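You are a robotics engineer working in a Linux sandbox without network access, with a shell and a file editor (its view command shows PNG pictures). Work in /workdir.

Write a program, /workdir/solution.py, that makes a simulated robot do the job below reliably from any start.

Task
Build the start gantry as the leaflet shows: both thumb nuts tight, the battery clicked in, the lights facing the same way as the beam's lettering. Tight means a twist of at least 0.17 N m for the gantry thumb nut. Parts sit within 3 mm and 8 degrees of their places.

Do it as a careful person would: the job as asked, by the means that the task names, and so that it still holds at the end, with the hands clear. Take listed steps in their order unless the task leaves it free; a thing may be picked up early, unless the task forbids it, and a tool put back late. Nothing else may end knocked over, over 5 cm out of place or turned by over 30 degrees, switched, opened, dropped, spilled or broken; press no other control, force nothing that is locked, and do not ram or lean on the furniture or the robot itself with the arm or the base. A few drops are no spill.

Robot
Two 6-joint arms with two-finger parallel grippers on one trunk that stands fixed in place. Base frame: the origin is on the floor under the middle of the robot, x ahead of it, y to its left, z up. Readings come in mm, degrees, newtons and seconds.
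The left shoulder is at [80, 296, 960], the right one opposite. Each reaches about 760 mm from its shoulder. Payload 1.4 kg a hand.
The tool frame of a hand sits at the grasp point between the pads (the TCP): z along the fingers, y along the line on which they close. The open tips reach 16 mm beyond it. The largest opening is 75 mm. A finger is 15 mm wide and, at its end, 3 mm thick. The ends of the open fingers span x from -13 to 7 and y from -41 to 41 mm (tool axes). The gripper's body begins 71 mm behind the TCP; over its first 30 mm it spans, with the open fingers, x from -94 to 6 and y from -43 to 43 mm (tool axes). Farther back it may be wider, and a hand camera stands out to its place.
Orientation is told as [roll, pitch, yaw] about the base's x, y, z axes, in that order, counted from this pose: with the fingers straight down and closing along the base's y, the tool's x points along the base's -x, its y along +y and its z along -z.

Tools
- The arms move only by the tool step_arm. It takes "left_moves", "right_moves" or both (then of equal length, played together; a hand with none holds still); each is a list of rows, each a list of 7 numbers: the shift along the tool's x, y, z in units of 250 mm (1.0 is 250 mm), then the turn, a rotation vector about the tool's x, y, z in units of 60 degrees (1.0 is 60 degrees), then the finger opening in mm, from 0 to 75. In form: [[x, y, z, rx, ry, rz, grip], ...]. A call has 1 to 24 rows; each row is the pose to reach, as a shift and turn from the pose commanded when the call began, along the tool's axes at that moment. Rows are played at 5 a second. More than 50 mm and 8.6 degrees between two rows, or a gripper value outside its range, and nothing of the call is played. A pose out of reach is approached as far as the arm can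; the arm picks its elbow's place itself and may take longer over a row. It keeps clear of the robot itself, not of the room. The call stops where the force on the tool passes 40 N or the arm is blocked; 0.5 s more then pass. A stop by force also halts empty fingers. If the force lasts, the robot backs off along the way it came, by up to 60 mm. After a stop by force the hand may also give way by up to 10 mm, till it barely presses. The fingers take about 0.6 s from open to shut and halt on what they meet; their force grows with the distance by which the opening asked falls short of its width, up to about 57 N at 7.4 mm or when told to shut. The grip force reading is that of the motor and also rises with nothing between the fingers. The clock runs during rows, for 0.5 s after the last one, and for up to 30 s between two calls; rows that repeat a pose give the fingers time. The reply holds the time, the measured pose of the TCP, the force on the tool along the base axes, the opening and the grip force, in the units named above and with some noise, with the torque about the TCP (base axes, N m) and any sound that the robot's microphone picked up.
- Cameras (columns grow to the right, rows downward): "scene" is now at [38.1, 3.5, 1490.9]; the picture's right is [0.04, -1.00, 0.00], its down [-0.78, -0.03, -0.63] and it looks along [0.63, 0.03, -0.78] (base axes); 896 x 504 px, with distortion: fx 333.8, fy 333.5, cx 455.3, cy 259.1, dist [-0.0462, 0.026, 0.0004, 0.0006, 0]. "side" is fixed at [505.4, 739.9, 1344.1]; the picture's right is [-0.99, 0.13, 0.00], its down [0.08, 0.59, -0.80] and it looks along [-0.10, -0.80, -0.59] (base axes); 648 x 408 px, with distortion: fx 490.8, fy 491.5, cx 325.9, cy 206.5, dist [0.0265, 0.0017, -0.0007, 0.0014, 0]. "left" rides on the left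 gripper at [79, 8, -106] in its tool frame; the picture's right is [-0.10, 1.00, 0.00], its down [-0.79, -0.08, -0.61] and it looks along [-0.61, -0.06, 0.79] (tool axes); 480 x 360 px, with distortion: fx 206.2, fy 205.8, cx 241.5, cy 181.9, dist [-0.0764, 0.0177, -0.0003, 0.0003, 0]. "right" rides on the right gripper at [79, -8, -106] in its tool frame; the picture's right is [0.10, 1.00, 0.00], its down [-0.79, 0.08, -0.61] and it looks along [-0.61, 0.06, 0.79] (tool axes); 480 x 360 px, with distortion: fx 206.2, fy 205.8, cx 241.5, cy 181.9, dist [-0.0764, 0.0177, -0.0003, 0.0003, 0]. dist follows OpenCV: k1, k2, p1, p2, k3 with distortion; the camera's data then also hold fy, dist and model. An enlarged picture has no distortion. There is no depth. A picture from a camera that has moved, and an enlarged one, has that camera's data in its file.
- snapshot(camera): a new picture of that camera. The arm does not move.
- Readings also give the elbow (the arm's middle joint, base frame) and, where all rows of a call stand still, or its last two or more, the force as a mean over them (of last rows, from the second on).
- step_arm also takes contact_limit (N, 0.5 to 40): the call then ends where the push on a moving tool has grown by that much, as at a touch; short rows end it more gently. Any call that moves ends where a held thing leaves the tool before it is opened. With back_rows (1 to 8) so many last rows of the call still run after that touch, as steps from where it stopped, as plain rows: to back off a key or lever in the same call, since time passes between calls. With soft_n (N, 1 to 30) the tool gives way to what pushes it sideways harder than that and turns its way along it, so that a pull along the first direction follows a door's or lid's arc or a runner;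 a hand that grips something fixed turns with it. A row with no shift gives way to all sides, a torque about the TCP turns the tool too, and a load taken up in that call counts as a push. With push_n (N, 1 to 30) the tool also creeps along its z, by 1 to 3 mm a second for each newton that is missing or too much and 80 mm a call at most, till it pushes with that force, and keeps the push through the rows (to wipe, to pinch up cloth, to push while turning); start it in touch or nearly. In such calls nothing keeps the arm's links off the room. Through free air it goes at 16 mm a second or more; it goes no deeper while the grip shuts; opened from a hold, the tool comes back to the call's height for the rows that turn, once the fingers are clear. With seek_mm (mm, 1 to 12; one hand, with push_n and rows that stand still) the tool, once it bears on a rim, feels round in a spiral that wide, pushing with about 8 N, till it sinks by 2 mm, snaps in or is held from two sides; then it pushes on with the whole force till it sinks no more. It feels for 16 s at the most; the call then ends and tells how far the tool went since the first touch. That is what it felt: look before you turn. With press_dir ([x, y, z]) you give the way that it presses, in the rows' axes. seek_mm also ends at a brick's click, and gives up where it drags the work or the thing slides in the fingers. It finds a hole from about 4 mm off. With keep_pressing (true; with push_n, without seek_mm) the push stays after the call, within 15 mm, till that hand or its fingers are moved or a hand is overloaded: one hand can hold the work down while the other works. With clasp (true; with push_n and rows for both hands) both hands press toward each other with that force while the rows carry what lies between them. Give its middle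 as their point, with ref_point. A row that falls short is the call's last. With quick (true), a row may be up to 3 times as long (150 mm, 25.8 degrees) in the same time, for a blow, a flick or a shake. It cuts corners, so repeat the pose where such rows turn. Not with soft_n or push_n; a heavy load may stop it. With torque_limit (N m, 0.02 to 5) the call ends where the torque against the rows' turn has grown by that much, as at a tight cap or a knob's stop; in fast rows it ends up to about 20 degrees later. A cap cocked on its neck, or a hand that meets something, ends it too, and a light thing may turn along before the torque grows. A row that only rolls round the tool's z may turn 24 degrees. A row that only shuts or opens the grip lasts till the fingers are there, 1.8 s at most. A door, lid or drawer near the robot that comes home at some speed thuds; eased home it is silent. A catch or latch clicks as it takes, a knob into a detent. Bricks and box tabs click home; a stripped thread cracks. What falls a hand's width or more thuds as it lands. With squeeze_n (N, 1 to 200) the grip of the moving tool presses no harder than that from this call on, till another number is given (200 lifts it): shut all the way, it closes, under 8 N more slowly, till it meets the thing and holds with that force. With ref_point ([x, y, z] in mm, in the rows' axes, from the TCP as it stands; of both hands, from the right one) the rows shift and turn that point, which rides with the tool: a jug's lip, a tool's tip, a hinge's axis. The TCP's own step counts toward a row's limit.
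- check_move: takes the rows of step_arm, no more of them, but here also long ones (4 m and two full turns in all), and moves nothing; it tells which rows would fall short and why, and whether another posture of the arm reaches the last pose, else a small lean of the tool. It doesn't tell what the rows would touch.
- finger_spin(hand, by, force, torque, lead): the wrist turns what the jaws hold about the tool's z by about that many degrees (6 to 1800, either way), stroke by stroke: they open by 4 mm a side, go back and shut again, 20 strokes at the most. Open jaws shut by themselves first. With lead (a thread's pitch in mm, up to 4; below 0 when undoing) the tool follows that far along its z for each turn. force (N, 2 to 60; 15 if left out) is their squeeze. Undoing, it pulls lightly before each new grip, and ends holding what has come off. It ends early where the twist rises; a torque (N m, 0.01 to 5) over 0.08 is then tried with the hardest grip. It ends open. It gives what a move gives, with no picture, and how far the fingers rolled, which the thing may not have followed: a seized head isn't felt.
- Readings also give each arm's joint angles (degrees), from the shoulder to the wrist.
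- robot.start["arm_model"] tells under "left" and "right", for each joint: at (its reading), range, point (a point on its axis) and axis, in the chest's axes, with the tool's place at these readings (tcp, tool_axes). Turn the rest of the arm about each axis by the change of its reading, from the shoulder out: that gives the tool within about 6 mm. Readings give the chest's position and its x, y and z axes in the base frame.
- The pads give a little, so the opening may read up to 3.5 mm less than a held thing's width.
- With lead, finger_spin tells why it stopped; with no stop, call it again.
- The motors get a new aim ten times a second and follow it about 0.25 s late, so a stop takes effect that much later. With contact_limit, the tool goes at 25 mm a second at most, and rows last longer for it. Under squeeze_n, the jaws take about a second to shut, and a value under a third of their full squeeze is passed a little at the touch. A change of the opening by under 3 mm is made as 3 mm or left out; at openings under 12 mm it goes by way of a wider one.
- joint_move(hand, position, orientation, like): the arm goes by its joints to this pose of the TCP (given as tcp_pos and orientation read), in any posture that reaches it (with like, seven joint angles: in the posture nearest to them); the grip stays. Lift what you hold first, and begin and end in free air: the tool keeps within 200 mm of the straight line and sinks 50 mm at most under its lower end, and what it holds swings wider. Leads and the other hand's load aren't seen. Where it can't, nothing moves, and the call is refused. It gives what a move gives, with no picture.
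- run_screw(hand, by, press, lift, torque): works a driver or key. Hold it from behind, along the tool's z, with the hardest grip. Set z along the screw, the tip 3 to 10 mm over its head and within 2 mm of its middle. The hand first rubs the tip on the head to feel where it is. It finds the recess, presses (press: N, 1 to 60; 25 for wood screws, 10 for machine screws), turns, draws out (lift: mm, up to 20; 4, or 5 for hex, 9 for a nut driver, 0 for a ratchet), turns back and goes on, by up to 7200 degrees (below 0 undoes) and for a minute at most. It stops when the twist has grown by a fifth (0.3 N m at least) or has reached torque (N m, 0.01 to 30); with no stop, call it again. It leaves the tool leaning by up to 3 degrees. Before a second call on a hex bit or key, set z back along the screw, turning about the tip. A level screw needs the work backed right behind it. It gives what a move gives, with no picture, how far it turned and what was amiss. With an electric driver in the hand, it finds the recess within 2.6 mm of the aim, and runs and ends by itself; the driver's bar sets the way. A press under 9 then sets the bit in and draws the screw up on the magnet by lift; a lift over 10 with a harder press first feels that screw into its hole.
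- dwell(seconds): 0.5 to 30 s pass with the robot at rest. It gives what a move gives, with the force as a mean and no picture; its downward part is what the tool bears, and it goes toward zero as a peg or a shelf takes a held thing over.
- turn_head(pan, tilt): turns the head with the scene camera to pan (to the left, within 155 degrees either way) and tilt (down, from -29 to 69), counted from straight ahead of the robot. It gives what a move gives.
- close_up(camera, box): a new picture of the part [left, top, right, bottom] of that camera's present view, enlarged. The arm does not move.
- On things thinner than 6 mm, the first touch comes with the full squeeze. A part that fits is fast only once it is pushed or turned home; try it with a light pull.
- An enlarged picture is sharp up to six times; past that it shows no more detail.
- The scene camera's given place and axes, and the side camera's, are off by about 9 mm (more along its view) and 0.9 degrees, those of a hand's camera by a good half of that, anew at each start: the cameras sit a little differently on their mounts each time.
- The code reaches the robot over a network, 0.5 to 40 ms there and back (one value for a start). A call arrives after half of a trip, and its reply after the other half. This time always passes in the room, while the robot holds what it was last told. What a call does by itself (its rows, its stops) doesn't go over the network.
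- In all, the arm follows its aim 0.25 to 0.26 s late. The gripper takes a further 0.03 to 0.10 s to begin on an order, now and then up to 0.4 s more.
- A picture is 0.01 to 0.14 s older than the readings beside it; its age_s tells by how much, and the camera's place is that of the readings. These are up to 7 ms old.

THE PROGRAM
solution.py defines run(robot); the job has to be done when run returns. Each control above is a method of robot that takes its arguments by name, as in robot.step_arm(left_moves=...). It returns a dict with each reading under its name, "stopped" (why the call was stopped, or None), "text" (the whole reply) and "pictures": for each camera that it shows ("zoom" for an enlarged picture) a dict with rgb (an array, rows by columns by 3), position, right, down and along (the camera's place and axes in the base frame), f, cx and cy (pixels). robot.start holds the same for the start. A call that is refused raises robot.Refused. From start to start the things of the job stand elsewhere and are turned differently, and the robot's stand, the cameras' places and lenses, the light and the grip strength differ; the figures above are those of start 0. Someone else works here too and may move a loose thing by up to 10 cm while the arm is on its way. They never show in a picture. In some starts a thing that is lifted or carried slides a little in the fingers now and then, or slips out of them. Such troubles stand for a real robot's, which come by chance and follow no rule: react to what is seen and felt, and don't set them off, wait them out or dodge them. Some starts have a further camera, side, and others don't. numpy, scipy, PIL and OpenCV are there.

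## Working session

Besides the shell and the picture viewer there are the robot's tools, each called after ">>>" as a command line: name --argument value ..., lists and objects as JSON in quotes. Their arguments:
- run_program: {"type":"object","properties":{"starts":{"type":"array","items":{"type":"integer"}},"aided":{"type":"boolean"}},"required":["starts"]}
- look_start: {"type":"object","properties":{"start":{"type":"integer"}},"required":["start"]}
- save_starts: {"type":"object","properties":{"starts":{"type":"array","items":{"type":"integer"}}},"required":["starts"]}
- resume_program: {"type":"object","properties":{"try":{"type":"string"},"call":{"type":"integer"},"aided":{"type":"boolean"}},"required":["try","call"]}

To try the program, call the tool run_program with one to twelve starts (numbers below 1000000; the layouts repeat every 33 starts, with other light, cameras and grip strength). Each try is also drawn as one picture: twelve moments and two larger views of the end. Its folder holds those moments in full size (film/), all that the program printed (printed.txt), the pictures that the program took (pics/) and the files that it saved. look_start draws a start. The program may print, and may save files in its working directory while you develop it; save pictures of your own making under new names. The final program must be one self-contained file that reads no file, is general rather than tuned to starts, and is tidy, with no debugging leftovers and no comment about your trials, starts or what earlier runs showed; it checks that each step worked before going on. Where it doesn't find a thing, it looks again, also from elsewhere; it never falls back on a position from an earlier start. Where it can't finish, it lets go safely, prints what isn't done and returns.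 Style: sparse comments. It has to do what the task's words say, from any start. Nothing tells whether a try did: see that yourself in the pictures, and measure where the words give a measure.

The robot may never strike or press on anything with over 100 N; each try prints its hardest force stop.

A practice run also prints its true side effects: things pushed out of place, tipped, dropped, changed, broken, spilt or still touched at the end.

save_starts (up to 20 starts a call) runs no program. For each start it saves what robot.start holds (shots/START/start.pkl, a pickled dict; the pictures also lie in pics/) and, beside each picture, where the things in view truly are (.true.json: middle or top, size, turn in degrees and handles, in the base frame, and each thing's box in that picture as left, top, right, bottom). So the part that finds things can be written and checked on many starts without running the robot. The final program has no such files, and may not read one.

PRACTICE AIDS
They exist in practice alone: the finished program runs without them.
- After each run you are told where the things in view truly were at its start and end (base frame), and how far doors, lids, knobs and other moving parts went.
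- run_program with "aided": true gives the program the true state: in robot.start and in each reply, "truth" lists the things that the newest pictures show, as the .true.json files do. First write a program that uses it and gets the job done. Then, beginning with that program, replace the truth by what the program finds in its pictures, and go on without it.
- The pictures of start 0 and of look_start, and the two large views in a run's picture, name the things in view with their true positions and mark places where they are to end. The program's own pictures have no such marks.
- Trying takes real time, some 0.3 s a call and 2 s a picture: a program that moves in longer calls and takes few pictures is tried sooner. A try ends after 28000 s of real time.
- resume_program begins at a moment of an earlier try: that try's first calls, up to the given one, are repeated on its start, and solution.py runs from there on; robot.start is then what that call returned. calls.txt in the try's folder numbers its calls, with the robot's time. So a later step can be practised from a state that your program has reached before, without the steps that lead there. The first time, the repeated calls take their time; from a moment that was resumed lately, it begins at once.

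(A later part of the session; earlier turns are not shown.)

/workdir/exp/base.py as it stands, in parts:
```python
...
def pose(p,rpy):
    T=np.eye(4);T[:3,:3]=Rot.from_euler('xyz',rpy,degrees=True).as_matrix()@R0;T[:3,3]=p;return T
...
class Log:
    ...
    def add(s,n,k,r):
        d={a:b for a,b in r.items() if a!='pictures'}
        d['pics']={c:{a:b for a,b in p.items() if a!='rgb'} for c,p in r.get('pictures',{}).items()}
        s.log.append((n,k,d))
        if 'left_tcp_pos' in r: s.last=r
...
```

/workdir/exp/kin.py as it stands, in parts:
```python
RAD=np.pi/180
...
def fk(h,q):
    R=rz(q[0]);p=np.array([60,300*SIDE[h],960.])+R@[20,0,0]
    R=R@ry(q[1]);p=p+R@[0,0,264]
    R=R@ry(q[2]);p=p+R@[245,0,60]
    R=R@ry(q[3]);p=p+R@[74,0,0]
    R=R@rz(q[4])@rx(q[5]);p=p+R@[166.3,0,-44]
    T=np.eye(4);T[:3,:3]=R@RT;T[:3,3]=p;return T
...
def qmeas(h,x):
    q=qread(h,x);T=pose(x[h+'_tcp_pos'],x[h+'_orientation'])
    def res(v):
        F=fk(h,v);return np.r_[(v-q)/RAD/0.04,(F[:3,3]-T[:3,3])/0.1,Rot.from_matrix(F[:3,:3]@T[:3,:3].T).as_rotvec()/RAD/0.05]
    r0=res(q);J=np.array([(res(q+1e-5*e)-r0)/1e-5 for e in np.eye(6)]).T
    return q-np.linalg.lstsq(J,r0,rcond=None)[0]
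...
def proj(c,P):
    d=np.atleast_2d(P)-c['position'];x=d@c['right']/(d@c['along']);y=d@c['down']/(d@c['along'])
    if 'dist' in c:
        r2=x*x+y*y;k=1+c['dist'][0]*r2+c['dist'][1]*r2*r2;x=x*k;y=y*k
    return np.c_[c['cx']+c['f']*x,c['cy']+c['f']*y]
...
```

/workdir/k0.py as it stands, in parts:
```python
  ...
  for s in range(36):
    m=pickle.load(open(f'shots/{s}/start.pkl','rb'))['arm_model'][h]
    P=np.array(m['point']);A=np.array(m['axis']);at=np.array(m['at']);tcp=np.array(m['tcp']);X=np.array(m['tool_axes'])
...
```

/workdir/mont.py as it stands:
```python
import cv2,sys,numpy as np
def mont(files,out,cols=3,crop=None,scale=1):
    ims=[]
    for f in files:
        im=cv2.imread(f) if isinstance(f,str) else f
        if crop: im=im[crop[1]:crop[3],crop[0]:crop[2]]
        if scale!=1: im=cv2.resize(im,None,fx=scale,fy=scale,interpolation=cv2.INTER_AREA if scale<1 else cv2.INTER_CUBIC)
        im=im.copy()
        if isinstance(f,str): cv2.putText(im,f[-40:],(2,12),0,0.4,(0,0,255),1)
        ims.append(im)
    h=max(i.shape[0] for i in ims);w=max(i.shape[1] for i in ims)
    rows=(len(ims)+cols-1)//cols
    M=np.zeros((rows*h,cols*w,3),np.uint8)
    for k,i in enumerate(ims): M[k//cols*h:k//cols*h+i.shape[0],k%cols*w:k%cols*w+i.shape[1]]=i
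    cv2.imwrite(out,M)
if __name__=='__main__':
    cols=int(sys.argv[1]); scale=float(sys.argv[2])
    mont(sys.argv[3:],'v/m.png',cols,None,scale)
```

>>> run_program --starts '[31,12]' --aided true

```text
start 31: the program ran to its end; ended at 201 s after 176 calls; force stops 0; side effects: none; picture: runs/007_start31/film.png
truly, at the start (base frame, mm): gantry base middle [461.0, 50.0, 820.0], turned -76.0 degrees; gantry beam middle [266.0, 170.0, 751.0], turned -99.0 degrees; truss tower middle [596.0, 299.0, 800.0], turned -107.0 degrees; truss tower middle [543.0, 421.0, 800.0], turned -49.0 degrees; red start light middle [463.0, -259.0, 760.0], turned -52.0 degrees; yellow start light middle [311.0, -99.0, 760.0], turned -14.0 degrees; green start light middle [417.0, -382.0, 751.0], turned 155.0 degrees; chequered flag middle [314.0, -259.0, 749.0], turned -141.0 degrees; gantry thumb nut middle [354.0, 183.0, 746.0], turned 93.0 degrees; gantry thumb nut middle [432.0, 319.0, 746.0], turned -43.0 degrees; block battery middle [586.0, 363.0, 749.0], turned 139.0 degrees; start gantry leaflet middle [628.0, 37.0, 883.0], turned -88.0 degrees
truly, at the end (base frame, mm): gantry base middle [461.0, 50.0, 820.0], turned -76.0 degrees; gantry beam middle [266.0, 170.0, 751.0], turned -99.0 degrees; truss tower middle [596.0, 299.0, 800.0], turned -107.0 degrees; truss tower middle [543.0, 421.0, 800.0], turned -49.0 degrees; red start light middle [463.0, -259.0, 760.0], turned -52.0 degrees; yellow start light middle [311.0, -99.0, 760.0], turned -14.0 degrees; green start light middle [417.0, -382.0, 751.0], turned 155.0 degrees; chequered flag middle [314.0, -259.0, 749.0], turned -141.0 degrees; gantry thumb nut middle [354.0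, 183.0, 746.0], turned 93.0 degrees; gantry thumb nut middle [432.0, 319.0, 746.0], turned -43.0 degrees; block battery middle [586.0, 363.0, 749.0], turned 139.0 degrees; start gantry leaflet middle [628.0, 37.0, 883.0], turned -88.0 degrees
[(8, 'gantry base'), (9, 'gantry beam'), (10, 'truss tower'), (11, 'truss tower'), (12, 'red start light'), (13, 'yellow start light'), (14, 'green start light'), (15, 'chequered flag'), (16, 'gantry thumb nut'), (17, 'gantry thumb nut'), (18, 'block battery'), (23, 'gantry base'), (27, 'gantry base'), (31, 'gantry base'), (35, 'gantry base'), (39, 'gantry base'), (43, 'gantry base'), (47, 'gantry base'), (51, 'gantry base'), (55, 'gantry beam'), (59, 'gantry beam'), (63, 'truss tower'), (67, 'truss tower'), (71, 'truss tower'), (76, 'truss tower'), (80, 'gantry thumb nut'), (85, 'gantry thumb nut'), (90, 'gantry thumb nut'), (94, 'gantry thumb nut'), (99, 'block battery'), (103, 'block battery'), (110, 'gantry base'), (114, 'gantry base'), (118, 'gantry base'), (122, 'gantry base'), (126, 'gantry base'), (130, 'gantry base'), (134, 'gantry base'), (138, 'gantry base'), (143, 'red start light'), (147, 'red start light'), (152, 'yellow start light'), (156, 'yellow start light'), (160, 'green start light'), (164, 'green start light'), (168, 'chequered flag'), (173, 'chequered flag')]

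start 12: the program ran to its end; ended at 205 s after 174 calls; force stops 0; side effects: none; picture: runs/007_start12/film.png
truly, at the start (base frame, mm): gantry base middle [492.0, 30.0, 820.0], turned -85.0 degrees; gantry beam middle [377.0, -29.0, 751.0], turned 90.0 degrees; truss tower middle [490.0, 246.0, 800.0], turned -105.0 degrees; truss tower middle [442.0, 217.0, 800.0], turned -64.0 degrees; red start light middle [433.0, -275.0, 760.0], turned 6.0 degrees; yellow start light middle [452.0, -451.0, 760.0], turned 2.0 degrees; green start light middle [512.0, -233.0, 760.0], turned -93.0 degrees; chequered flag middle [349.0, -281.0, 784.0], turned 163.0 degrees; gantry thumb nut middle [310.0, 351.0, 746.0], turned 122.0 degrees; gantry thumb nut middle [306.0, 163.0, 746.0], turned 65.0 degrees; block battery middle [586.0, 113.0, 749.0], turned -141.0 degrees; start gantry leaflet middle [701.0, -8.0, 883.0], turned -90.0 degrees
truly, at the end (base frame, mm): gantry base middle [492.0, 30.0, 820.0], turned -85.0 degrees; gantry beam middle [377.0, -29.0, 751.0], turned 90.0 degrees; truss tower middle [490.0, 246.0, 800.0], turned -105.0 degrees; truss tower middle [442.0, 217.0, 800.0], turned -64.0 degrees; red start light middle [433.0, -275.0, 760.0], turned 6.0 degrees; yellow start light middle [452.0, -451.0, 760.0], turned 2.0 degrees; green start light middle [512.0, -233.0, 760.0], turned -93.0 degrees; chequered flag middle [349.0, -281.0, 784.0], turned 163.0 degrees; gantry thumb nut middle [310.0, 351.0, 746.0], turned 122.0 degrees; gantry thumb nut middle [306.0, 163.0, 746.0], turned 65.0 degrees; block battery middle [586.0, 113.0, 749.0], turned -141.0 degrees
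[(7, 'gantry base'), (8, 'gantry beam'), (9, 'truss tower'), (10, 'truss tower'), (11, 'red start light'), (12, 'yellow start light'), (13, 'green start light'), (14, 'chequered flag'), (15, 'gantry thumb nut'), (16, 'gantry thumb nut'), (17, 'block battery'), (22, 'gantry base'), (26, 'gantry base'), (30, 'gantry base'), (34, 'gantry base'), (38, 'gantry base'), (42, 'gantry base'), (47, 'gantry base'), (51, 'gantry base'), (55, 'truss tower'), (59, 'truss tower'), (63, 'truss tower'), (68, 'truss tower'), (73, 'gantry thumb nut'), (77, 'gantry thumb nut'), (81, 'gantry thumb nut'), (86, 'gantry thumb nut'), (91, 'block battery'), (95, 'block battery'), (101, 'gantry base'), (105, 'gantry base'), (109, 'gantry base'), (114, 'gantry base'), (118, 'gantry base'), (122, 'gantry base'), (126, 'gantry base'), (130, 'gantry base'), (134, 'gantry beam'), (138, 'gantry beam'), (143, 'red start light'), (147, 'red start light'), (151, 'yellow start light'), (156, 'yellow start light'), (160, 'green start light'), (164, 'green start light'), (168, 'chequered flag'), (172, 'chequered flag')]
```

```bash
cd /workdir; ls runs; ls runs/007*/pics | tr '\n' ' '; cat runs/007*/calls.txt | head -20
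```

```text
001_start0
004_start0
005_start0
006_start0
007_start12
007_start31
runs/007_start12/pics: 000_left.json 000_left.png 000_right.json 000_right.png 000_scene.json 000_scene.png 000_side.json 000_side.png 007_scene.json 007_scene.png 008_zoom.json 008_zoom.png 009_zoom.json 009_zoom.png 010_zoom.json 010_zoom.png 011_zoom.json 011_zoom.png 012_zoom.json 012_zoom.png 013_zoom.json 013_zoom.png 014_zoom.json 014_zoom.png 015_zoom.json 015_zoom.png 016_zoom.json 016_zoom.png 017_zoom.json 017_zoom.png 018_zoom.json 018_zoom.png 023_left.json 023_left.png 024_zoom.json 024_zoom.png 027_left.json 027_left.png 028_zoom.json 028_zoom.png 032_left.json 032_left.png 033_zoom.json 033_zoom.png 037_left.json 037_left.png 038_zoom.json 038_zoom.png 042_left.json 042_left.png 043_zoom.json 043_zoom.png 047_left.json 047_left.png 048_zoom.json 048_zoom.png 053_left.json 053_left.png 054_zoom.json 054_zoom.png 058_left.json 058_left.png 059_zoom.json 059_zoom.png 062_left.json 062_left.png 063_zoom.json 063_zoom.png 067_left.json 067_left.png 068_zoom.json 068_zoom.png 071_left.json 071_left.png 072_zoom.json 072_zoom.png 077_left.json 077_left.png 078_zoom.json 078_zoom.png 083_left.json 083_left.png 084_zoom.json 084_zoom.png 088_left.json 088_left.png 089_zoom.json 089_zoom.png 092_left.json 092_left.png 093_zoom.json 093_zoom.png 098_left.json 098_left.png 099_zoom.json 099_zoom.png 104_left.json 104_left.png 105_zoom.json 105_zoom.png 108_left.json 108_left.png 109_zoom.json 109_zoom.png 116_right.json 116_right.png 117_zoom.json 117_zoom.png 121_right.json 121_right.png 122_zoom.json 122_zoom.png 125_right.json 125_right.png 126_zoom.json 126_zoom.png 131_right.json 131_right.png 132_zoom.json 132_zoom.png 136_right.json 136_right.png 137_zoom.json 137_zoom.png 140_right.json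 140_right.png 141_zoom.json 141_zoom.png 145_right.json 145_right.png 146_zoom.json 146_zoom.png 149_right.json 149_right.png 150_zoom.json 150_zoom.png 154_right.json 154_right.png 155_zoom.json 155_zoom.png 158_right.json 158_right.png 159_zoom.json 159_zoom.png 164_right.json 164_right.png 165_zoom.json 165_zoom.png 168_right.json 168_right.png 169_zoom.json 169_zoom.png 173_right.json 173_right.png 174_zoom.json 174_zoom.png 178_right.json 178_right.png 179_zoom.json 179_zoom.png 182_right.json 182_right.png 183_zoom.json 183_zoom.png 187_right.json 187_right.png 188_zoom.json 188_zoom.png 191_right.json 191_right.png 192_zoom.json 192_zoom.png 195_right.json 195_right.png 196_zoom.json 196_zoom.png  runs/007_start31/pics: 000_left.json 000_left.png 000_right.json 000_right.png 000_scene.json 000_scene.png 000_side.json 000_side.png 009_scene.json 009_scene.png 010_zoom.json 010_zoom.png 011_zoom.json 011_zoom.png 012_zoom.json 012_zoom.png 013_zoom.json 013_zoom.png 014_zoom.json 014_zoom.png 015_zoom.json 015_zoom.png 016_zoom.json 016_zoom.png 017_zoom.json 017_zoom.png 018_zoom.json 018_zoom.png 019_zoom.json 019_zoom.png 020_zoom.json 020_zoom.png 025_left.json 025_left.png 026_zoom.json 026_zoom.png 030_left.json 030_left.png 031_zoom.json 031_zoom.png 034_left.json 034_left.png 035_zoom.json 035_zoom.png 039_left.json 039_left.png 040_zoom.json 040_zoom.png 043_left.json 043_left.png 044_zoom.json 044_zoom.png 048_left.json 048_left.png 049_zoom.json 049_zoom.png 053_left.json 053_left.png 054_zoom.json 054_zoom.png 057_left.json 057_left.png 058_zoom.json 058_zoom.png 062_left.json 062_left.png 063_zoom.json 063_zoom.png 066_left.json 066_left.png 067_zoom.json 067_zoom.png 071_left.json 071_left.png 072_zoom.json 072_zoom.png 075_left.json 075_left.png 076_zoom.json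 076_zoom.png 080_left.json 080_left.png 081_zoom.json 081_zoom.png 086_left.json 086_left.png 087_zoom.json 087_zoom.png 091_left.json 091_left.png 092_zoom.json 092_zoom.png 097_left.json 097_left.png 098_zoom.json 098_zoom.png 103_left.json 103_left.png 104_zoom.json 104_zoom.png 108_left.json 108_left.png 109_zoom.json 109_zoom.png 114_left.json 114_left.png 115_zoom.json 115_zoom.png 119_left.json 119_left.png 120_zoom.json 120_zoom.png 128_right.json 128_right.png 129_zoom.json 129_zoom.png 132_right.json 132_right.png 133_zoom.json 133_zoom.png 136_right.json 136_right.png 137_zoom.json 137_zoom.png 141_right.json 141_right.png 142_zoom.json 142_zoom.png 145_right.json 145_right.png 146_zoom.json 146_zoom.png 150_right.json 150_right.png 151_zoom.json 151_zoom.png 154_right.json 154_right.png 155_zoom.json 155_zoom.png 159_right.json 159_right.png 160_zoom.json 160_zoom.png 165_right.json 165_right.png 166_zoom.json 166_zoom.png 169_right.json 169_right.png 170_zoom.json 170_zoom.png 174_right.json 174_right.png 175_zoom.json 175_zoom.png 179_right.json 179_right.png 180_zoom.json 180_zoom.png 183_right.json 183_right.png 184_zoom.json 184_zoom.png 187_right.json 187_right.png 188_zoom.json 188_zoom.png 192_right.json 192_right.png 193_zoom.json 193_zoom.png 198_right.json 198_right.png 199_zoom.json 199_zoom.png 1 1.6 s step_arm
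2 6.3 s step_arm
3 7.8 s step_arm
4 9.8 s step_arm
5 10.9 s turn_head
6 10.9 s snapshot
7 11.0 s close_up
8 11.0 s close_up
9 11.0 s close_up
10 11.0 s close_up
11 11.1 s close_up
12 11.1 s close_up
13 11.1 s close_up
14 11.1 s close_up
15 11.2 s close_up
16 11.2 s close_up
17 11.2 s close_up
18 16.6 s step_arm
19 17.5 s step_arm
20 18.2 s step_arm
```

```bash
cd /workdir; cat > ld.py <<'EOF'
import pickle,glob,cv2,numpy as np,os
def load(d):
    log=pickle.load(open(d+'/log.pkl','rb'))
    fs=[f for f in sorted(glob.glob(d+'/pics/*.png'),key=lambda f:int(os.path.basename(f).split('_')[0])) if not os.path.basename(f).startswith('000')]
    k=0;last=None
    for i,(n,a,r) in enumerate(log):
        if 'left_tcp_pos' in r:last=r
        r['last']=last
        if i and r['pics']:
            r['file']=fs[k];k+=1;r['cam']=list(r['pics'].values())[0]
    return log
EOF
python3 -c "
from ld import *;from mont import *
a=load('runs/007_start31');b=load('runs/007_start12')
mont([a[i][2]['file'] for i in [55,63,80,99,103,143,160,164,168,173,23,152]]+[b[i][2]['file'] for i in [151,156,91,95,168,172,134,138]],'v/m.png',4)"
```

```text
(no output)
```

View /workdir/v/m.png

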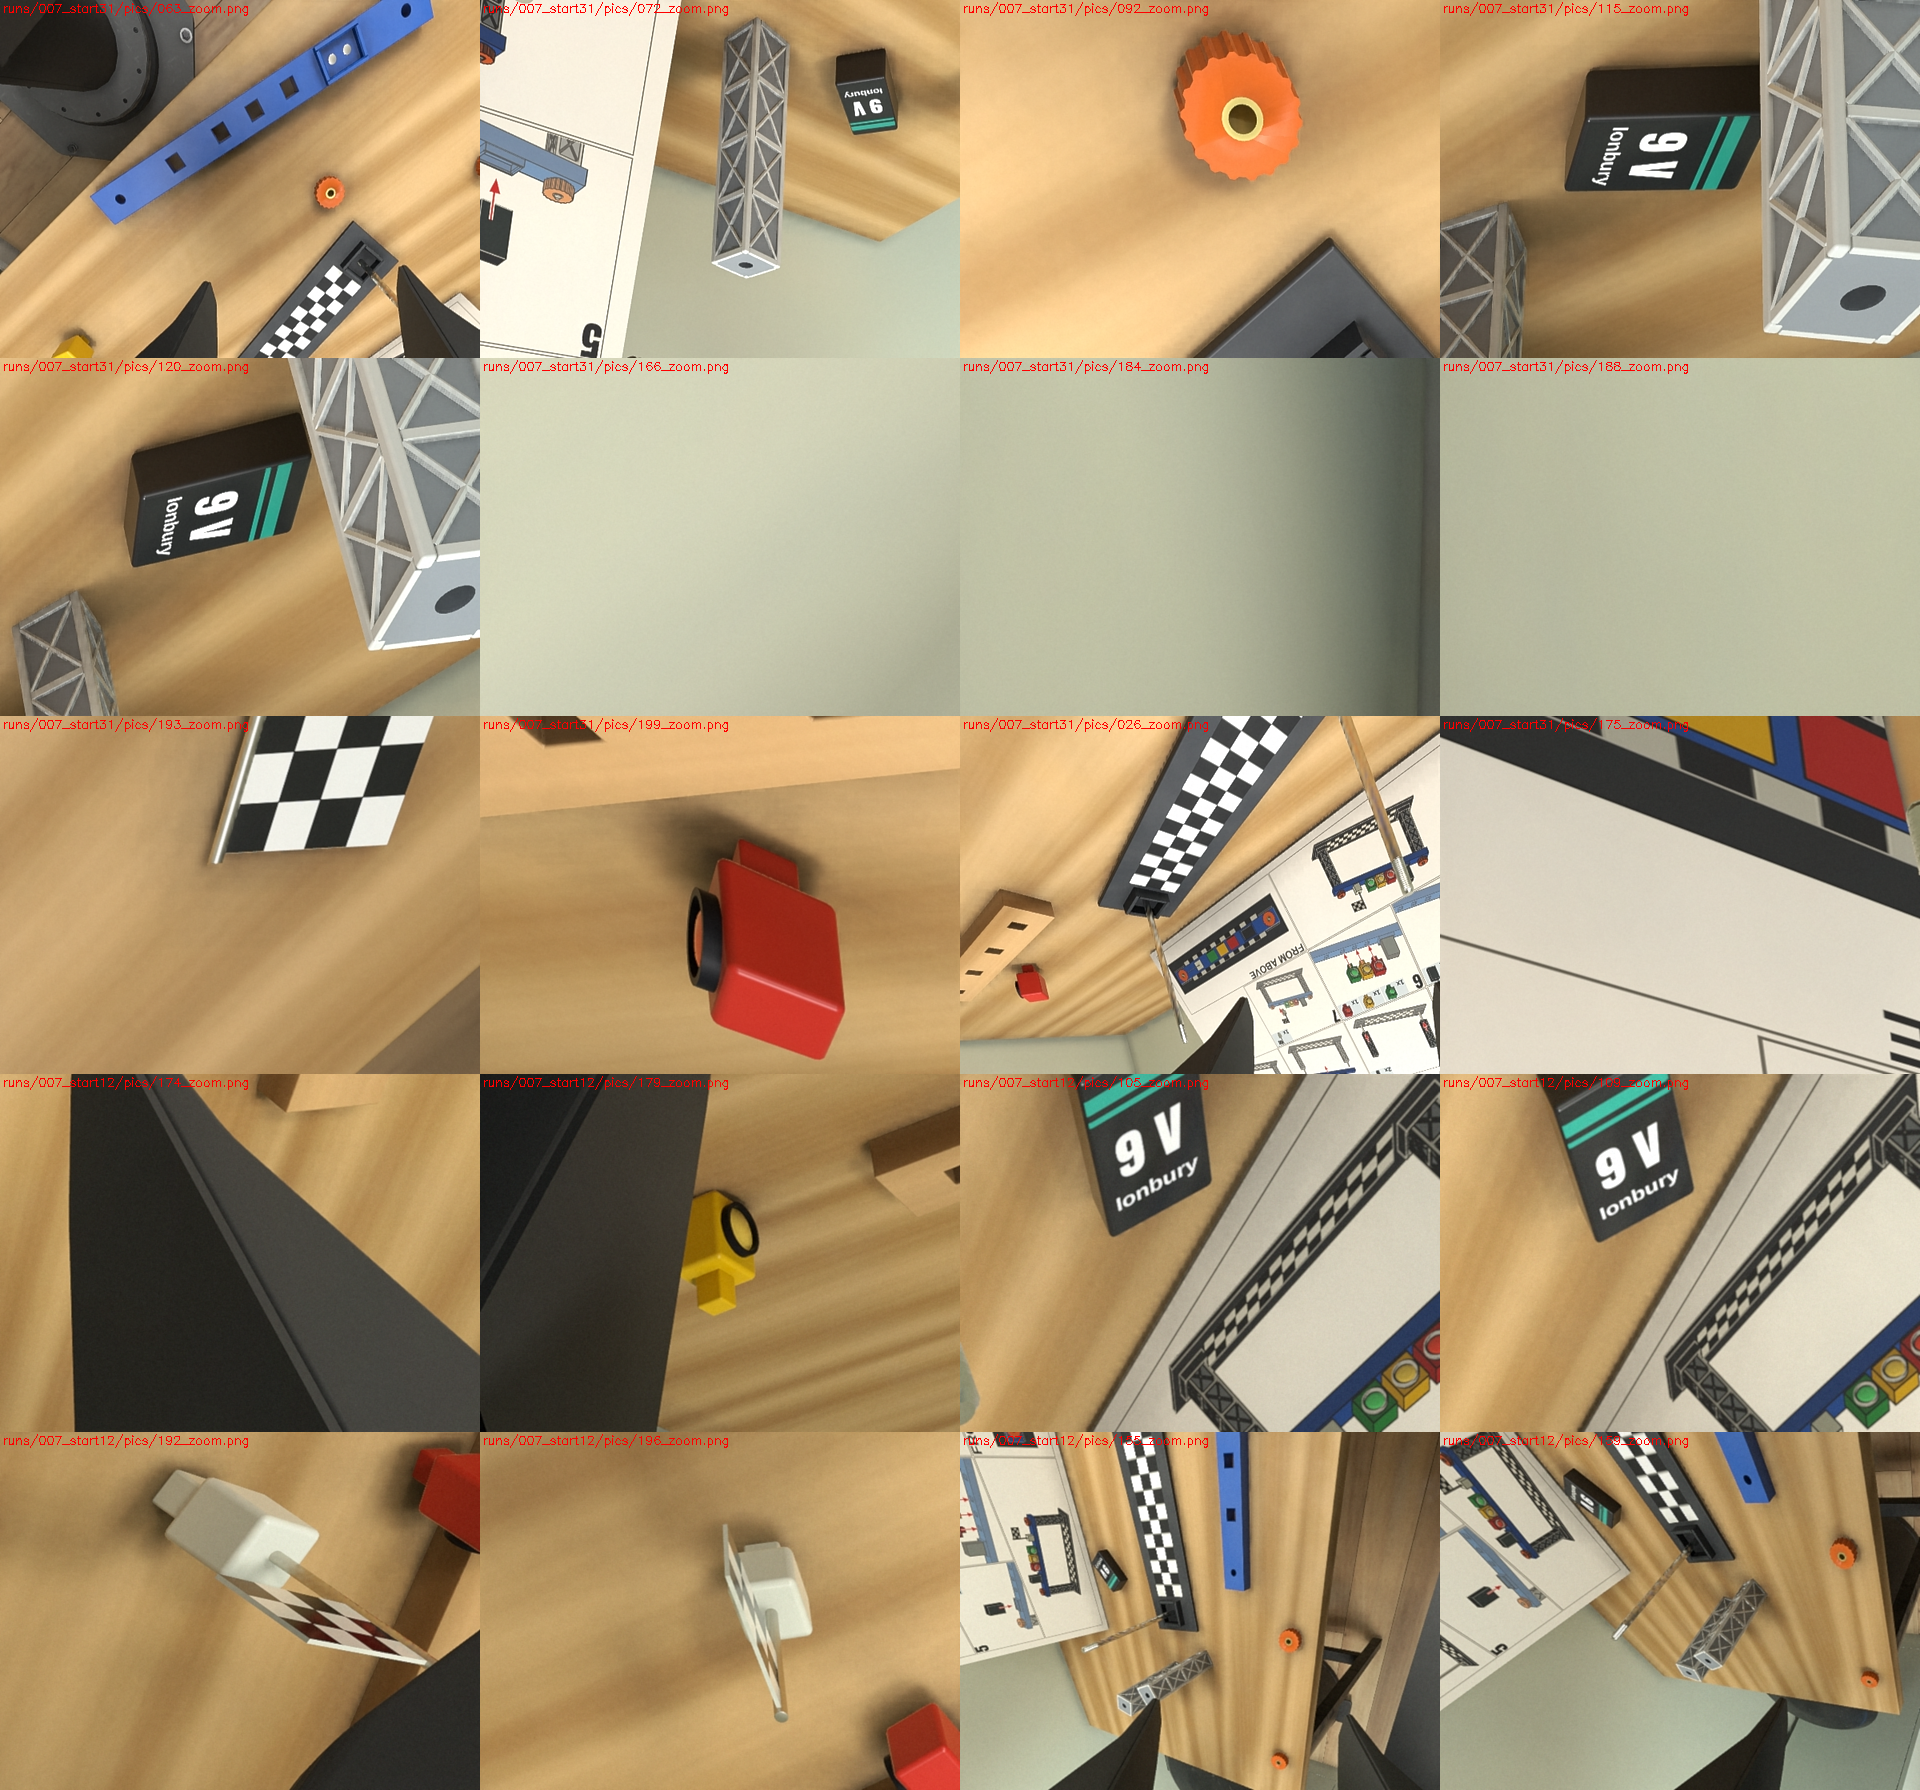

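```bash
cd /workdir; cat > t1.py <<'EOF'
exec(open('exp/base.py').read());exec(open('exp/kin.py').read())
from ld import *
np.set_printoptions(precision=1,suppress=True,linewidth=200)
for d in ['runs/007_start31','runs/007_start12']:
  bad=set()
  for i,(n,k,r) in enumerate(load(d)):
    if 'qc' in r:
        h='left' if 'left_moves' in k else 'right'
        e=(r['qc'][-1]-qmeas(h,r))/RAD
        if (np.abs(e).max()>1.9 and h not in bad) or r['stopped']:
            if np.abs(e).max()>1.9: bad.add(h)
            print(d,i,h,r['stopped'],r['qc'][-1]/RAD,e,fk(h,r['qc'][-1])[:3,3],[l for l in r['text'].split('\n') if not l.startswith(('left_','right_','chest','head','t:'))])
EOF
python3 t1.py | cut -c1-400 | head -20
```

```text
runs/007_start31 5 right None [-60.5  11.9  -3.9  67.2   2.7 -10.1] [-26.5   3.3  -1.3  -6.   -8.4  -3.6] [ 230. -600. 1000.] ["right joints allow a turn about the tool's z of: [130.0, -110.0]", 'the right forearm leant on something, up to 15 N', 'hardest press of base, trunk or arm so far: 34 N', 'stops so far: 1']
runs/007_start31 20 left None [-34.8 -10.9  41.2  13.6  17.6   3. ] [-0.5 -2.9  2.2 -1.3  0.6  0. ] [376.2 143.9 955.1] ["left joints allow a turn about the tool's z of: [120.0, -120.0]", 'the right forearm leant on something, up to 15 N', 'hardest press of base, trunk or arm so far: 34 N', 'stops so far: 1']
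runs/007_start12 4 right stopped in row 8 (right hand): the arm was blocked (forearm on something outside); the commanded pose is now the measured one [-60.5  11.9  -3.9  67.2   2.7 -10.1] [-12.5   7.6  -5.8 -10.4  -1.7   5.3] [ 230. -600. 1000.] ["right joints allow a turn about the tool's z of: [140.0, -100.0]", 'the right forearm leant on something, up to 42 N', 'hardest press of base, trunk or
runs/007_start12 19 left None [-36.   17.5   6.5  32.1 -14.7 -18.4] [-0.4 -0.3  2.8 -1.8 -0.4  0. ] [385.1  -4.8 951.6] ["left joints allow a turn about the tool's z of: [140.0, -100.0]", 'the right forearm leant on something, up to 6 N', 'hardest press of base, trunk or arm so far: 39 N', 'stops so far: 1']
```

```bash
cd /workdir; cat > t2.py <<'EOF'
import pickle,numpy as np,cv2,sys
from mont import mont
exec(open('exp/base.py').read());exec(open('exp/kin.py').read())
def ortho(c,z,xr=(-100,1000),yr=(-900,800),s=2.5):
    xs=np.arange(xr[1],xr[0],-s);ys=np.arange(yr[1],yr[0],-s);X,Y=np.meshgrid(xs,ys,indexing='ij')
    uv=proj(c,np.c_[X.ravel(),Y.ravel(),np.full(X.size,z)]).reshape(*X.shape,2).astype(np.float32)
    im=cv2.remap(c['rgb'][...,::-1],uv,None,cv2.INTER_LINEAR)
    for x in range(0,1000,100): cv2.line(im,(0,int((xr[1]-x)/s)),(2000,int((xr[1]-x)/s)),(0,255,255) if x else (0,0,255),1);cv2.putText(im,str(x),(0,int((xr[1]-x)/s)),0,.35,(0,0,255))
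    for y in range(-800,800,100): cv2.line(im,(int((yr[1]-y)/s),0),(int((yr[1]-y)/s),2000),(0,255,255) if y else (0,0,255),1);cv2.putText(im,str(y),(int((yr[1]-y)/s),10),0,.35,(0,0,255))
    return im
S=lambda s:pickle.load(open(f'shots/{s}/start.pkl','rb'))['pictures']
mont([ortho(S(s)['scene'],740) for s in [0,12,20,31]]+[ortho(S(20)['scene'],900),ortho(S(20)['side'],900)],'v/m.png',2)
EOF
python3 t2.py
```

```text
(no output)
```

View /workdir/v/m.png

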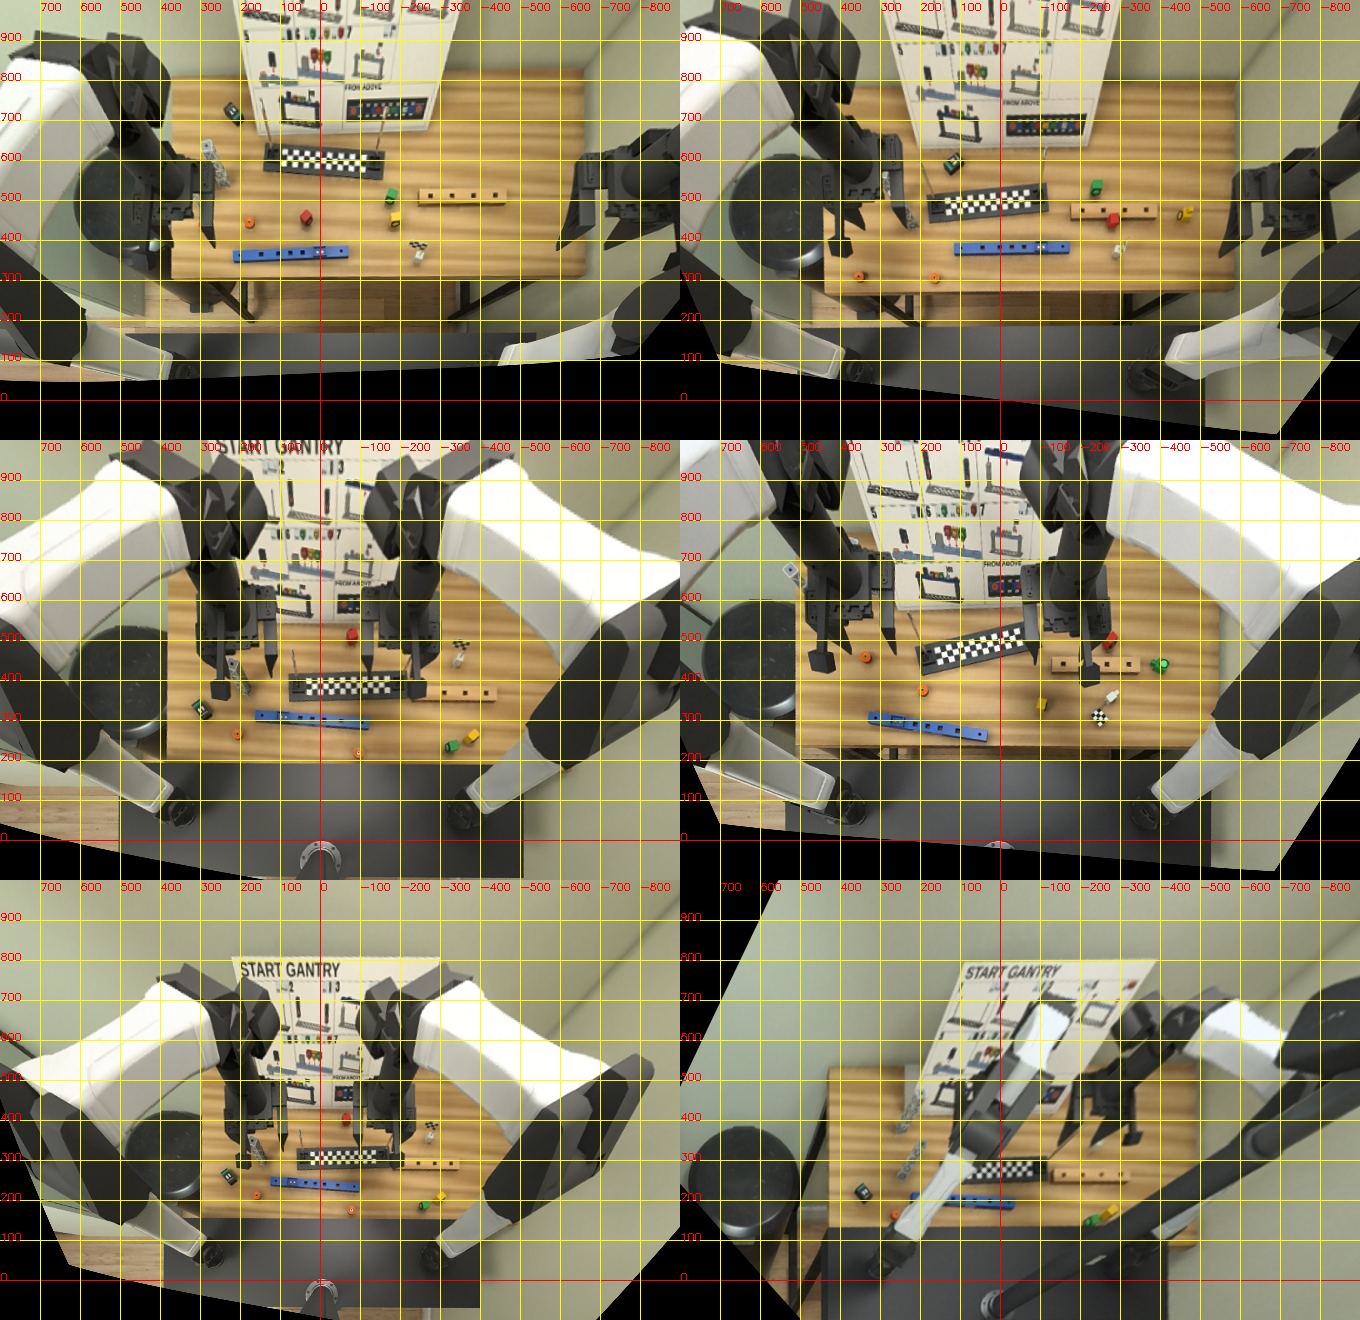

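```bash
cd /workdir; python3 -c "
from ld import *;from mont import *
a=load('runs/007_start31');b=load('runs/007_start12')
mont([a[i][2]['file'] for i in [8,9,14]]+[b[i][2]['file'] for i in [7]],'v/m.png',2)"
```

```text
(no output)
```

View /workdir/v/m.png

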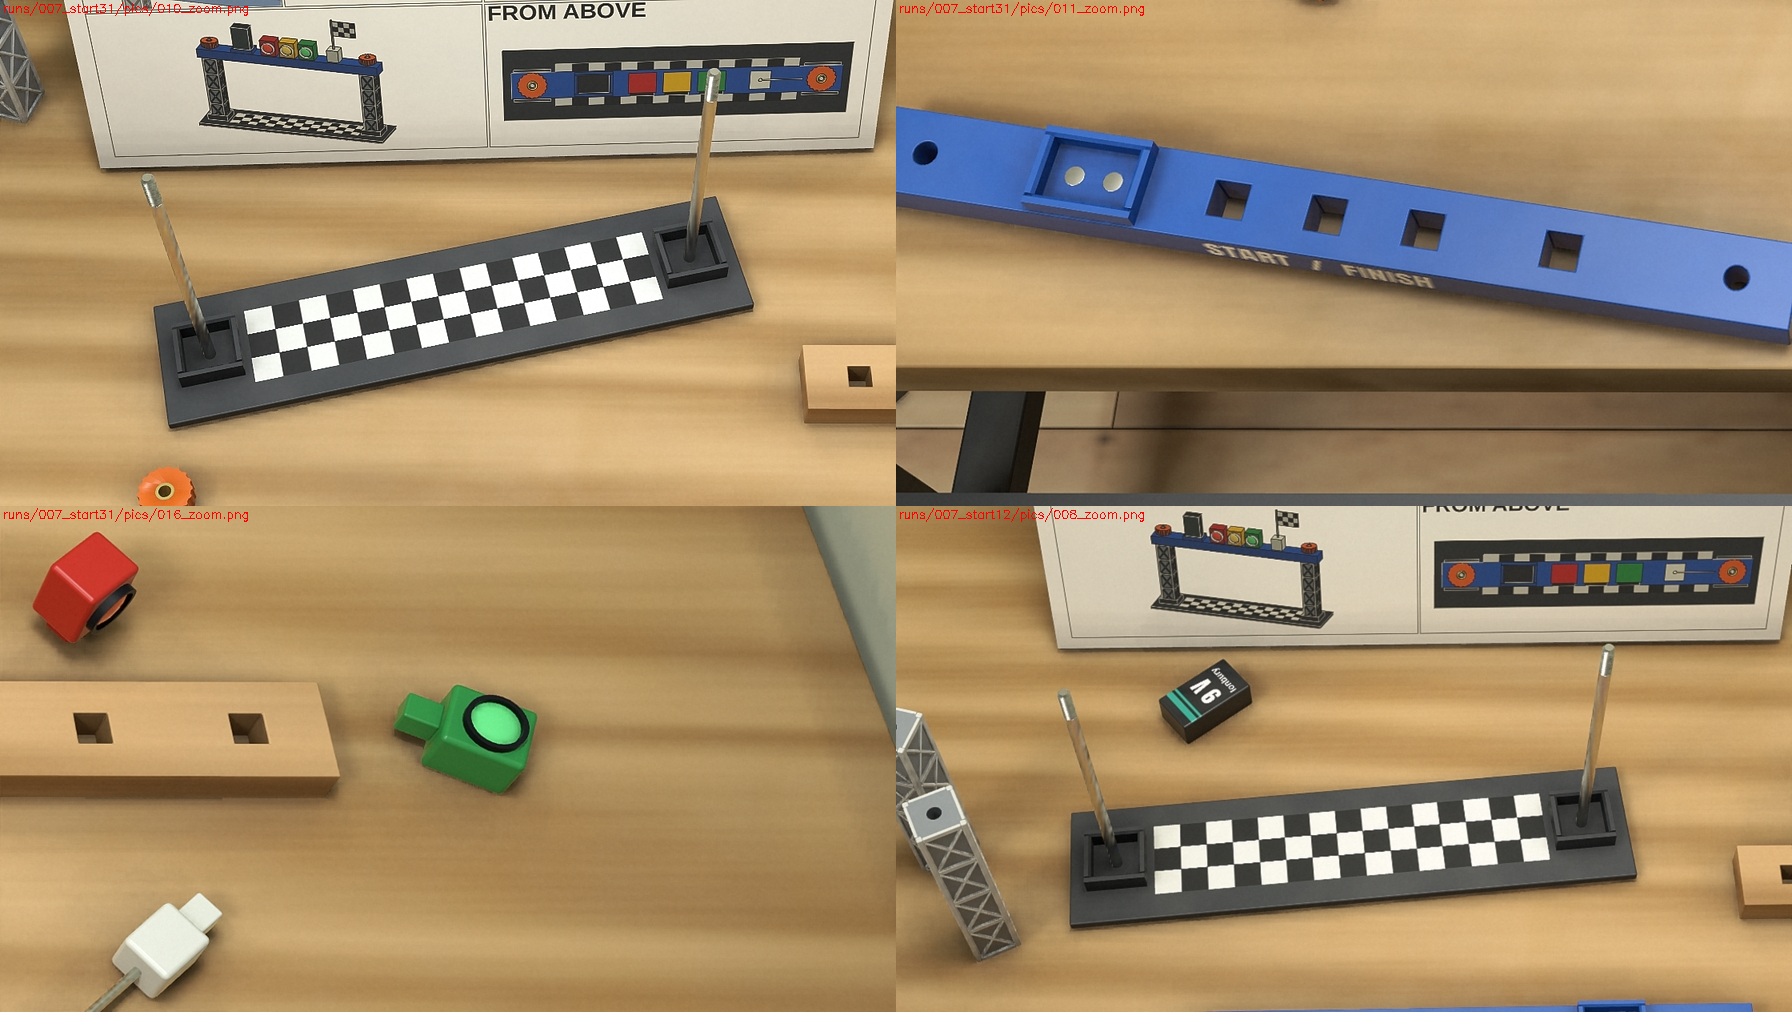

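```bash
cd /workdir
mkdir -p src; cat > src/a_geom.py <<'EOF'
"""Builds the start gantry: finds the parts, plans grasps and regrasps, and fits each part under the hand's camera."""
import itertools
import math

import cv2
import numpy as np
from scipy.spatial.transform import Rotation

RAD = math.pi / 180
TABLE = 740.0
SIDE = {'left': 1, 'right': -1}
EX, EY, EZ = np.eye(3)


# ---------------------------------------------------------------- frames

def unit(v):
    v = np.asarray(v, float)
    return v / (np.linalg.norm(v, axis=-1, keepdims=True) + 1e-12)


def rx(a):
    c, s = math.cos(a), math.sin(a)
    return np.array([[1, 0, 0], [0, c, -s], [0, s, c]])


def ry(a):
    c, s = math.cos(a), math.sin(a)
    return np.array([[c, 0, s], [0, 1, 0], [-s, 0, c]])


def rz(a):
    c, s = math.cos(a), math.sin(a)
    return np.array([[c, -s, 0], [s, c, 0], [0, 0, 1]])


def tf(p=(0, 0, 0), R=None):
    T = np.eye(4)
    T[:3, 3] = p
    if R is not None:
        T[:3, :3] = R
    return T


def inv(T):
    return tf(-T[:3, :3].T @ T[:3, 3], T[:3, :3].T)


def apply(T, P):
    return np.asarray(P, float) @ T[:3, :3].T + T[:3, 3]


def rotvec(R):
    return Rotation.from_matrix(R[:3, :3]).as_rotvec()


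def turn(v):
    return cv2.Rodrigues(np.asarray(v, float))[0]


def nudged(T, d):
    """T shifted by d[:3] and turned about its own origin by d[3:], both in the outer axes."""
    return tf(T[:3, 3] + d[:3], turn(d[3:6]) @ T[:3, :3])


def gap(A, B):
    """The nudge that takes B to A."""
    return np.r_[A[:3, 3] - B[:3, 3], rotvec(A[:3, :3] @ B[:3, :3].T)]


def raised(T, dz):
    return tf((0, 0, dz)) @ T


def heading(T):
    return math.atan2(T[1, 0], T[0, 0])


def read_pose(reply, hand):
    R = Rotation.from_euler('xyz', reply[hand + '_orientation'], degrees=True).as_matrix()
    return tf(reply[hand + '_tcp_pos'], R @ np.diag([-1.0, 1, -1]))


# ---------------------------------------------------------------- arm kinematics

Q_LOW = np.array([-100, -80, -84, -85, -85, -114]) * RAD
Q_HIGH = np.array([100, 110, 78, 85, 85, 114]) * RAD
WRIST_TO_TOOL = np.array([[0, 0, 1.0], [0, 1, 0], [-1, 0, 0]])
TCP = np.array([166.3, 0, -44])


def shoulder(hand):
    return np.array([60, 300 * SIDE[hand], 960.0])


def links(hand, q):
    """The frames at the six joints and at the tool."""
    R1 = rz(q[0])
    p1 = shoulder(hand)
    R2, p2 = R1 @ ry(q[1]), p1 + 20 * R1[:, 0]
    R3, p3 = R2 @ ry(q[2]), p2 + 264 * R2[:, 2]
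    R4, p4 = R3 @ ry(q[3]), p3 + R3 @ (245, 0, 60)
    R5, p5 = R4 @ rz(q[4]), p4 + 74 * R4[:, 0]
    R6 = R5 @ rx(q[5])
    return [tf(p1, R1), tf(p2, R2), tf(p3, R3), tf(p4, R4), tf(p5, R5), tf(p5, R6),
            tf(p5 + R6 @ TCP, R6 @ WRIST_TO_TOOL)]


def fk(hand, q):
    return links(hand, q)[6]


def jacobian(hand, q, point=None):
    L = links(hand, q)
    point = L[6][:3, 3] if point is None else point
    axes = np.array([L[j][:3, a] for j, a in enumerate((2, 1, 1, 1, 2, 0))])
    arms = point - np.array([T[:3, 3] for T in L[:6]])
    return np.vstack([np.cross(axes, arms).T, axes.T])


def ik(hand, T, slack=0.0):
    """Joint angles for a tool pose, or None; slack narrows the joints' ranges."""
    R = T[:3, :3] @ WRIST_TO_TOOL.T
    w = T[:3, 3] - R @ TCP - shoulder(hand)
    q1 = math.atan2(w[1], w[0])
    M = rz(-q1) @ R
    pitch = math.atan2(-M[2, 0], M[0, 0])
    r = math.hypot(w[0], w[1]) - 20 - 74 * math.cos(pitch)
    z = w[2] + 74 * math.sin(pitch)
    a, b, d = 264, math.hypot(245, 60), math.hypot(r, z)
    if not 40 < d < a + b:
        return None
    q2 = math.atan2(r, z) - math.acos((a * a + d * d - b * b) / (2 * a * d))
    q3 = math.pi - math.acos((a * a + b * b - d * d) / (2 * a * b)) - math.atan2(245, 60)
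    q = np.array([q1, q2, q3, pitch - q2 - q3, math.asin(max(-1, min(1, M[1, 0]))), math.atan2(-M[1, 2], M[1, 1])])
    if (q < Q_LOW + slack).any() or (q > Q_HIGH - slack).any() or (slack > 0 and q3 < Q_LOW[2] + 4 * slack):
        return None
    return q


def read_joints(reply, hand):
    """The joint readings, sharpened by the finer reading of the tool's pose."""
    j, s = reply[hand + '_joint angles'], SIDE[hand]
    q = np.array([-s * j[0], j[1], j[3] - 90, j[4], s * (j[5] - 90), -s * j[6]]) * RAD
    w = np.array([10] * 3 + [20 / RAD] * 3)
    A = np.vstack([jacobian(hand, q) * w[:, None], np.eye(6) * 25 / RAD])
    b = np.r_[gap(read_pose(reply, hand), fk(hand, q)) * w, np.zeros(6)]
    return q + np.linalg.lstsq(A, b, rcond=None)[0]
EOF
cat > t3.py <<'EOF'
exec(open('src/a_geom.py').read())
from ld import *
from mont import mont
def K(c): return np.array([[c['f'],0,c['cx']],[0,c['f'],c['cy']],[0,0,1]])
def rect(r,uv,P,z,x0,x1,y0,y1,s):
    c=r['cam'];ok,rv,tv=cv2.solvePnP(np.array(P,float),np.array(uv,float),K(c),None,flags=cv2.SOLVEPNP_IPPE)
    X,Y=np.meshgrid(np.arange(x0,x1,1/s),np.arange(y1,y0,-1/s))
    m=cv2.projectPoints(np.c_[X.ravel(),Y.ravel(),np.full(X.size,z)].astype(float),rv,tv,K(c),None)[0].reshape(*X.shape,2).astype(np.float32)
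    im=cv2.remap(cv2.imread(r['file']),m,None,cv2.INTER_CUBIC)
    im=(255*(im/255.)**.65).astype(np.uint8)
    for x in range(int(np.ceil(x0/10)*10),x1,10): cv2.line(im,(int((x-x0)*s),0),(int((x-x0)*s),12),(0,0,255));cv2.putText(im,str(x),(int((x-x0)*s)-8,24),0,.35,(0,0,255))
    for y in range(int(np.ceil(y0/5)*5),y1,5): cv2.line(im,(0,int((y1-y)*s)),(8,int((y1-y)*s)),(0,0,255));cv2.putText(im,str(y),(10,int((y1-y)*s)+4),0,.35,(0,0,255))
    return im
a=load('runs/007_start31');b=load('runs/007_start12')
i1=rect(a[8][2],[(154,308),(716,198),(753,304),(169,425)],[(-150,35,0),(150,35,0),(150,-35,0),(-150,-35,0)],0,-160,160,-42,42,5)
r=load('runs/007_start12')[8][2]
r0={'cam':__import__('json').load(open('runs/001_start0/pics/007_zoom.json')),'file':'runs/001_start0/pics/007_zoom.png'}
i2=rect(r0,[(849,376),(67,376),(78,311),(847,310)],[(-143,13,0),(143,13,0),(143,-13,0),(-143,-13,0)],0,-160,160,-25,25,5)
mont([i1,i2],'v/m.png',1)
EOF
python3 t3.py
```

```text
(no output)
```

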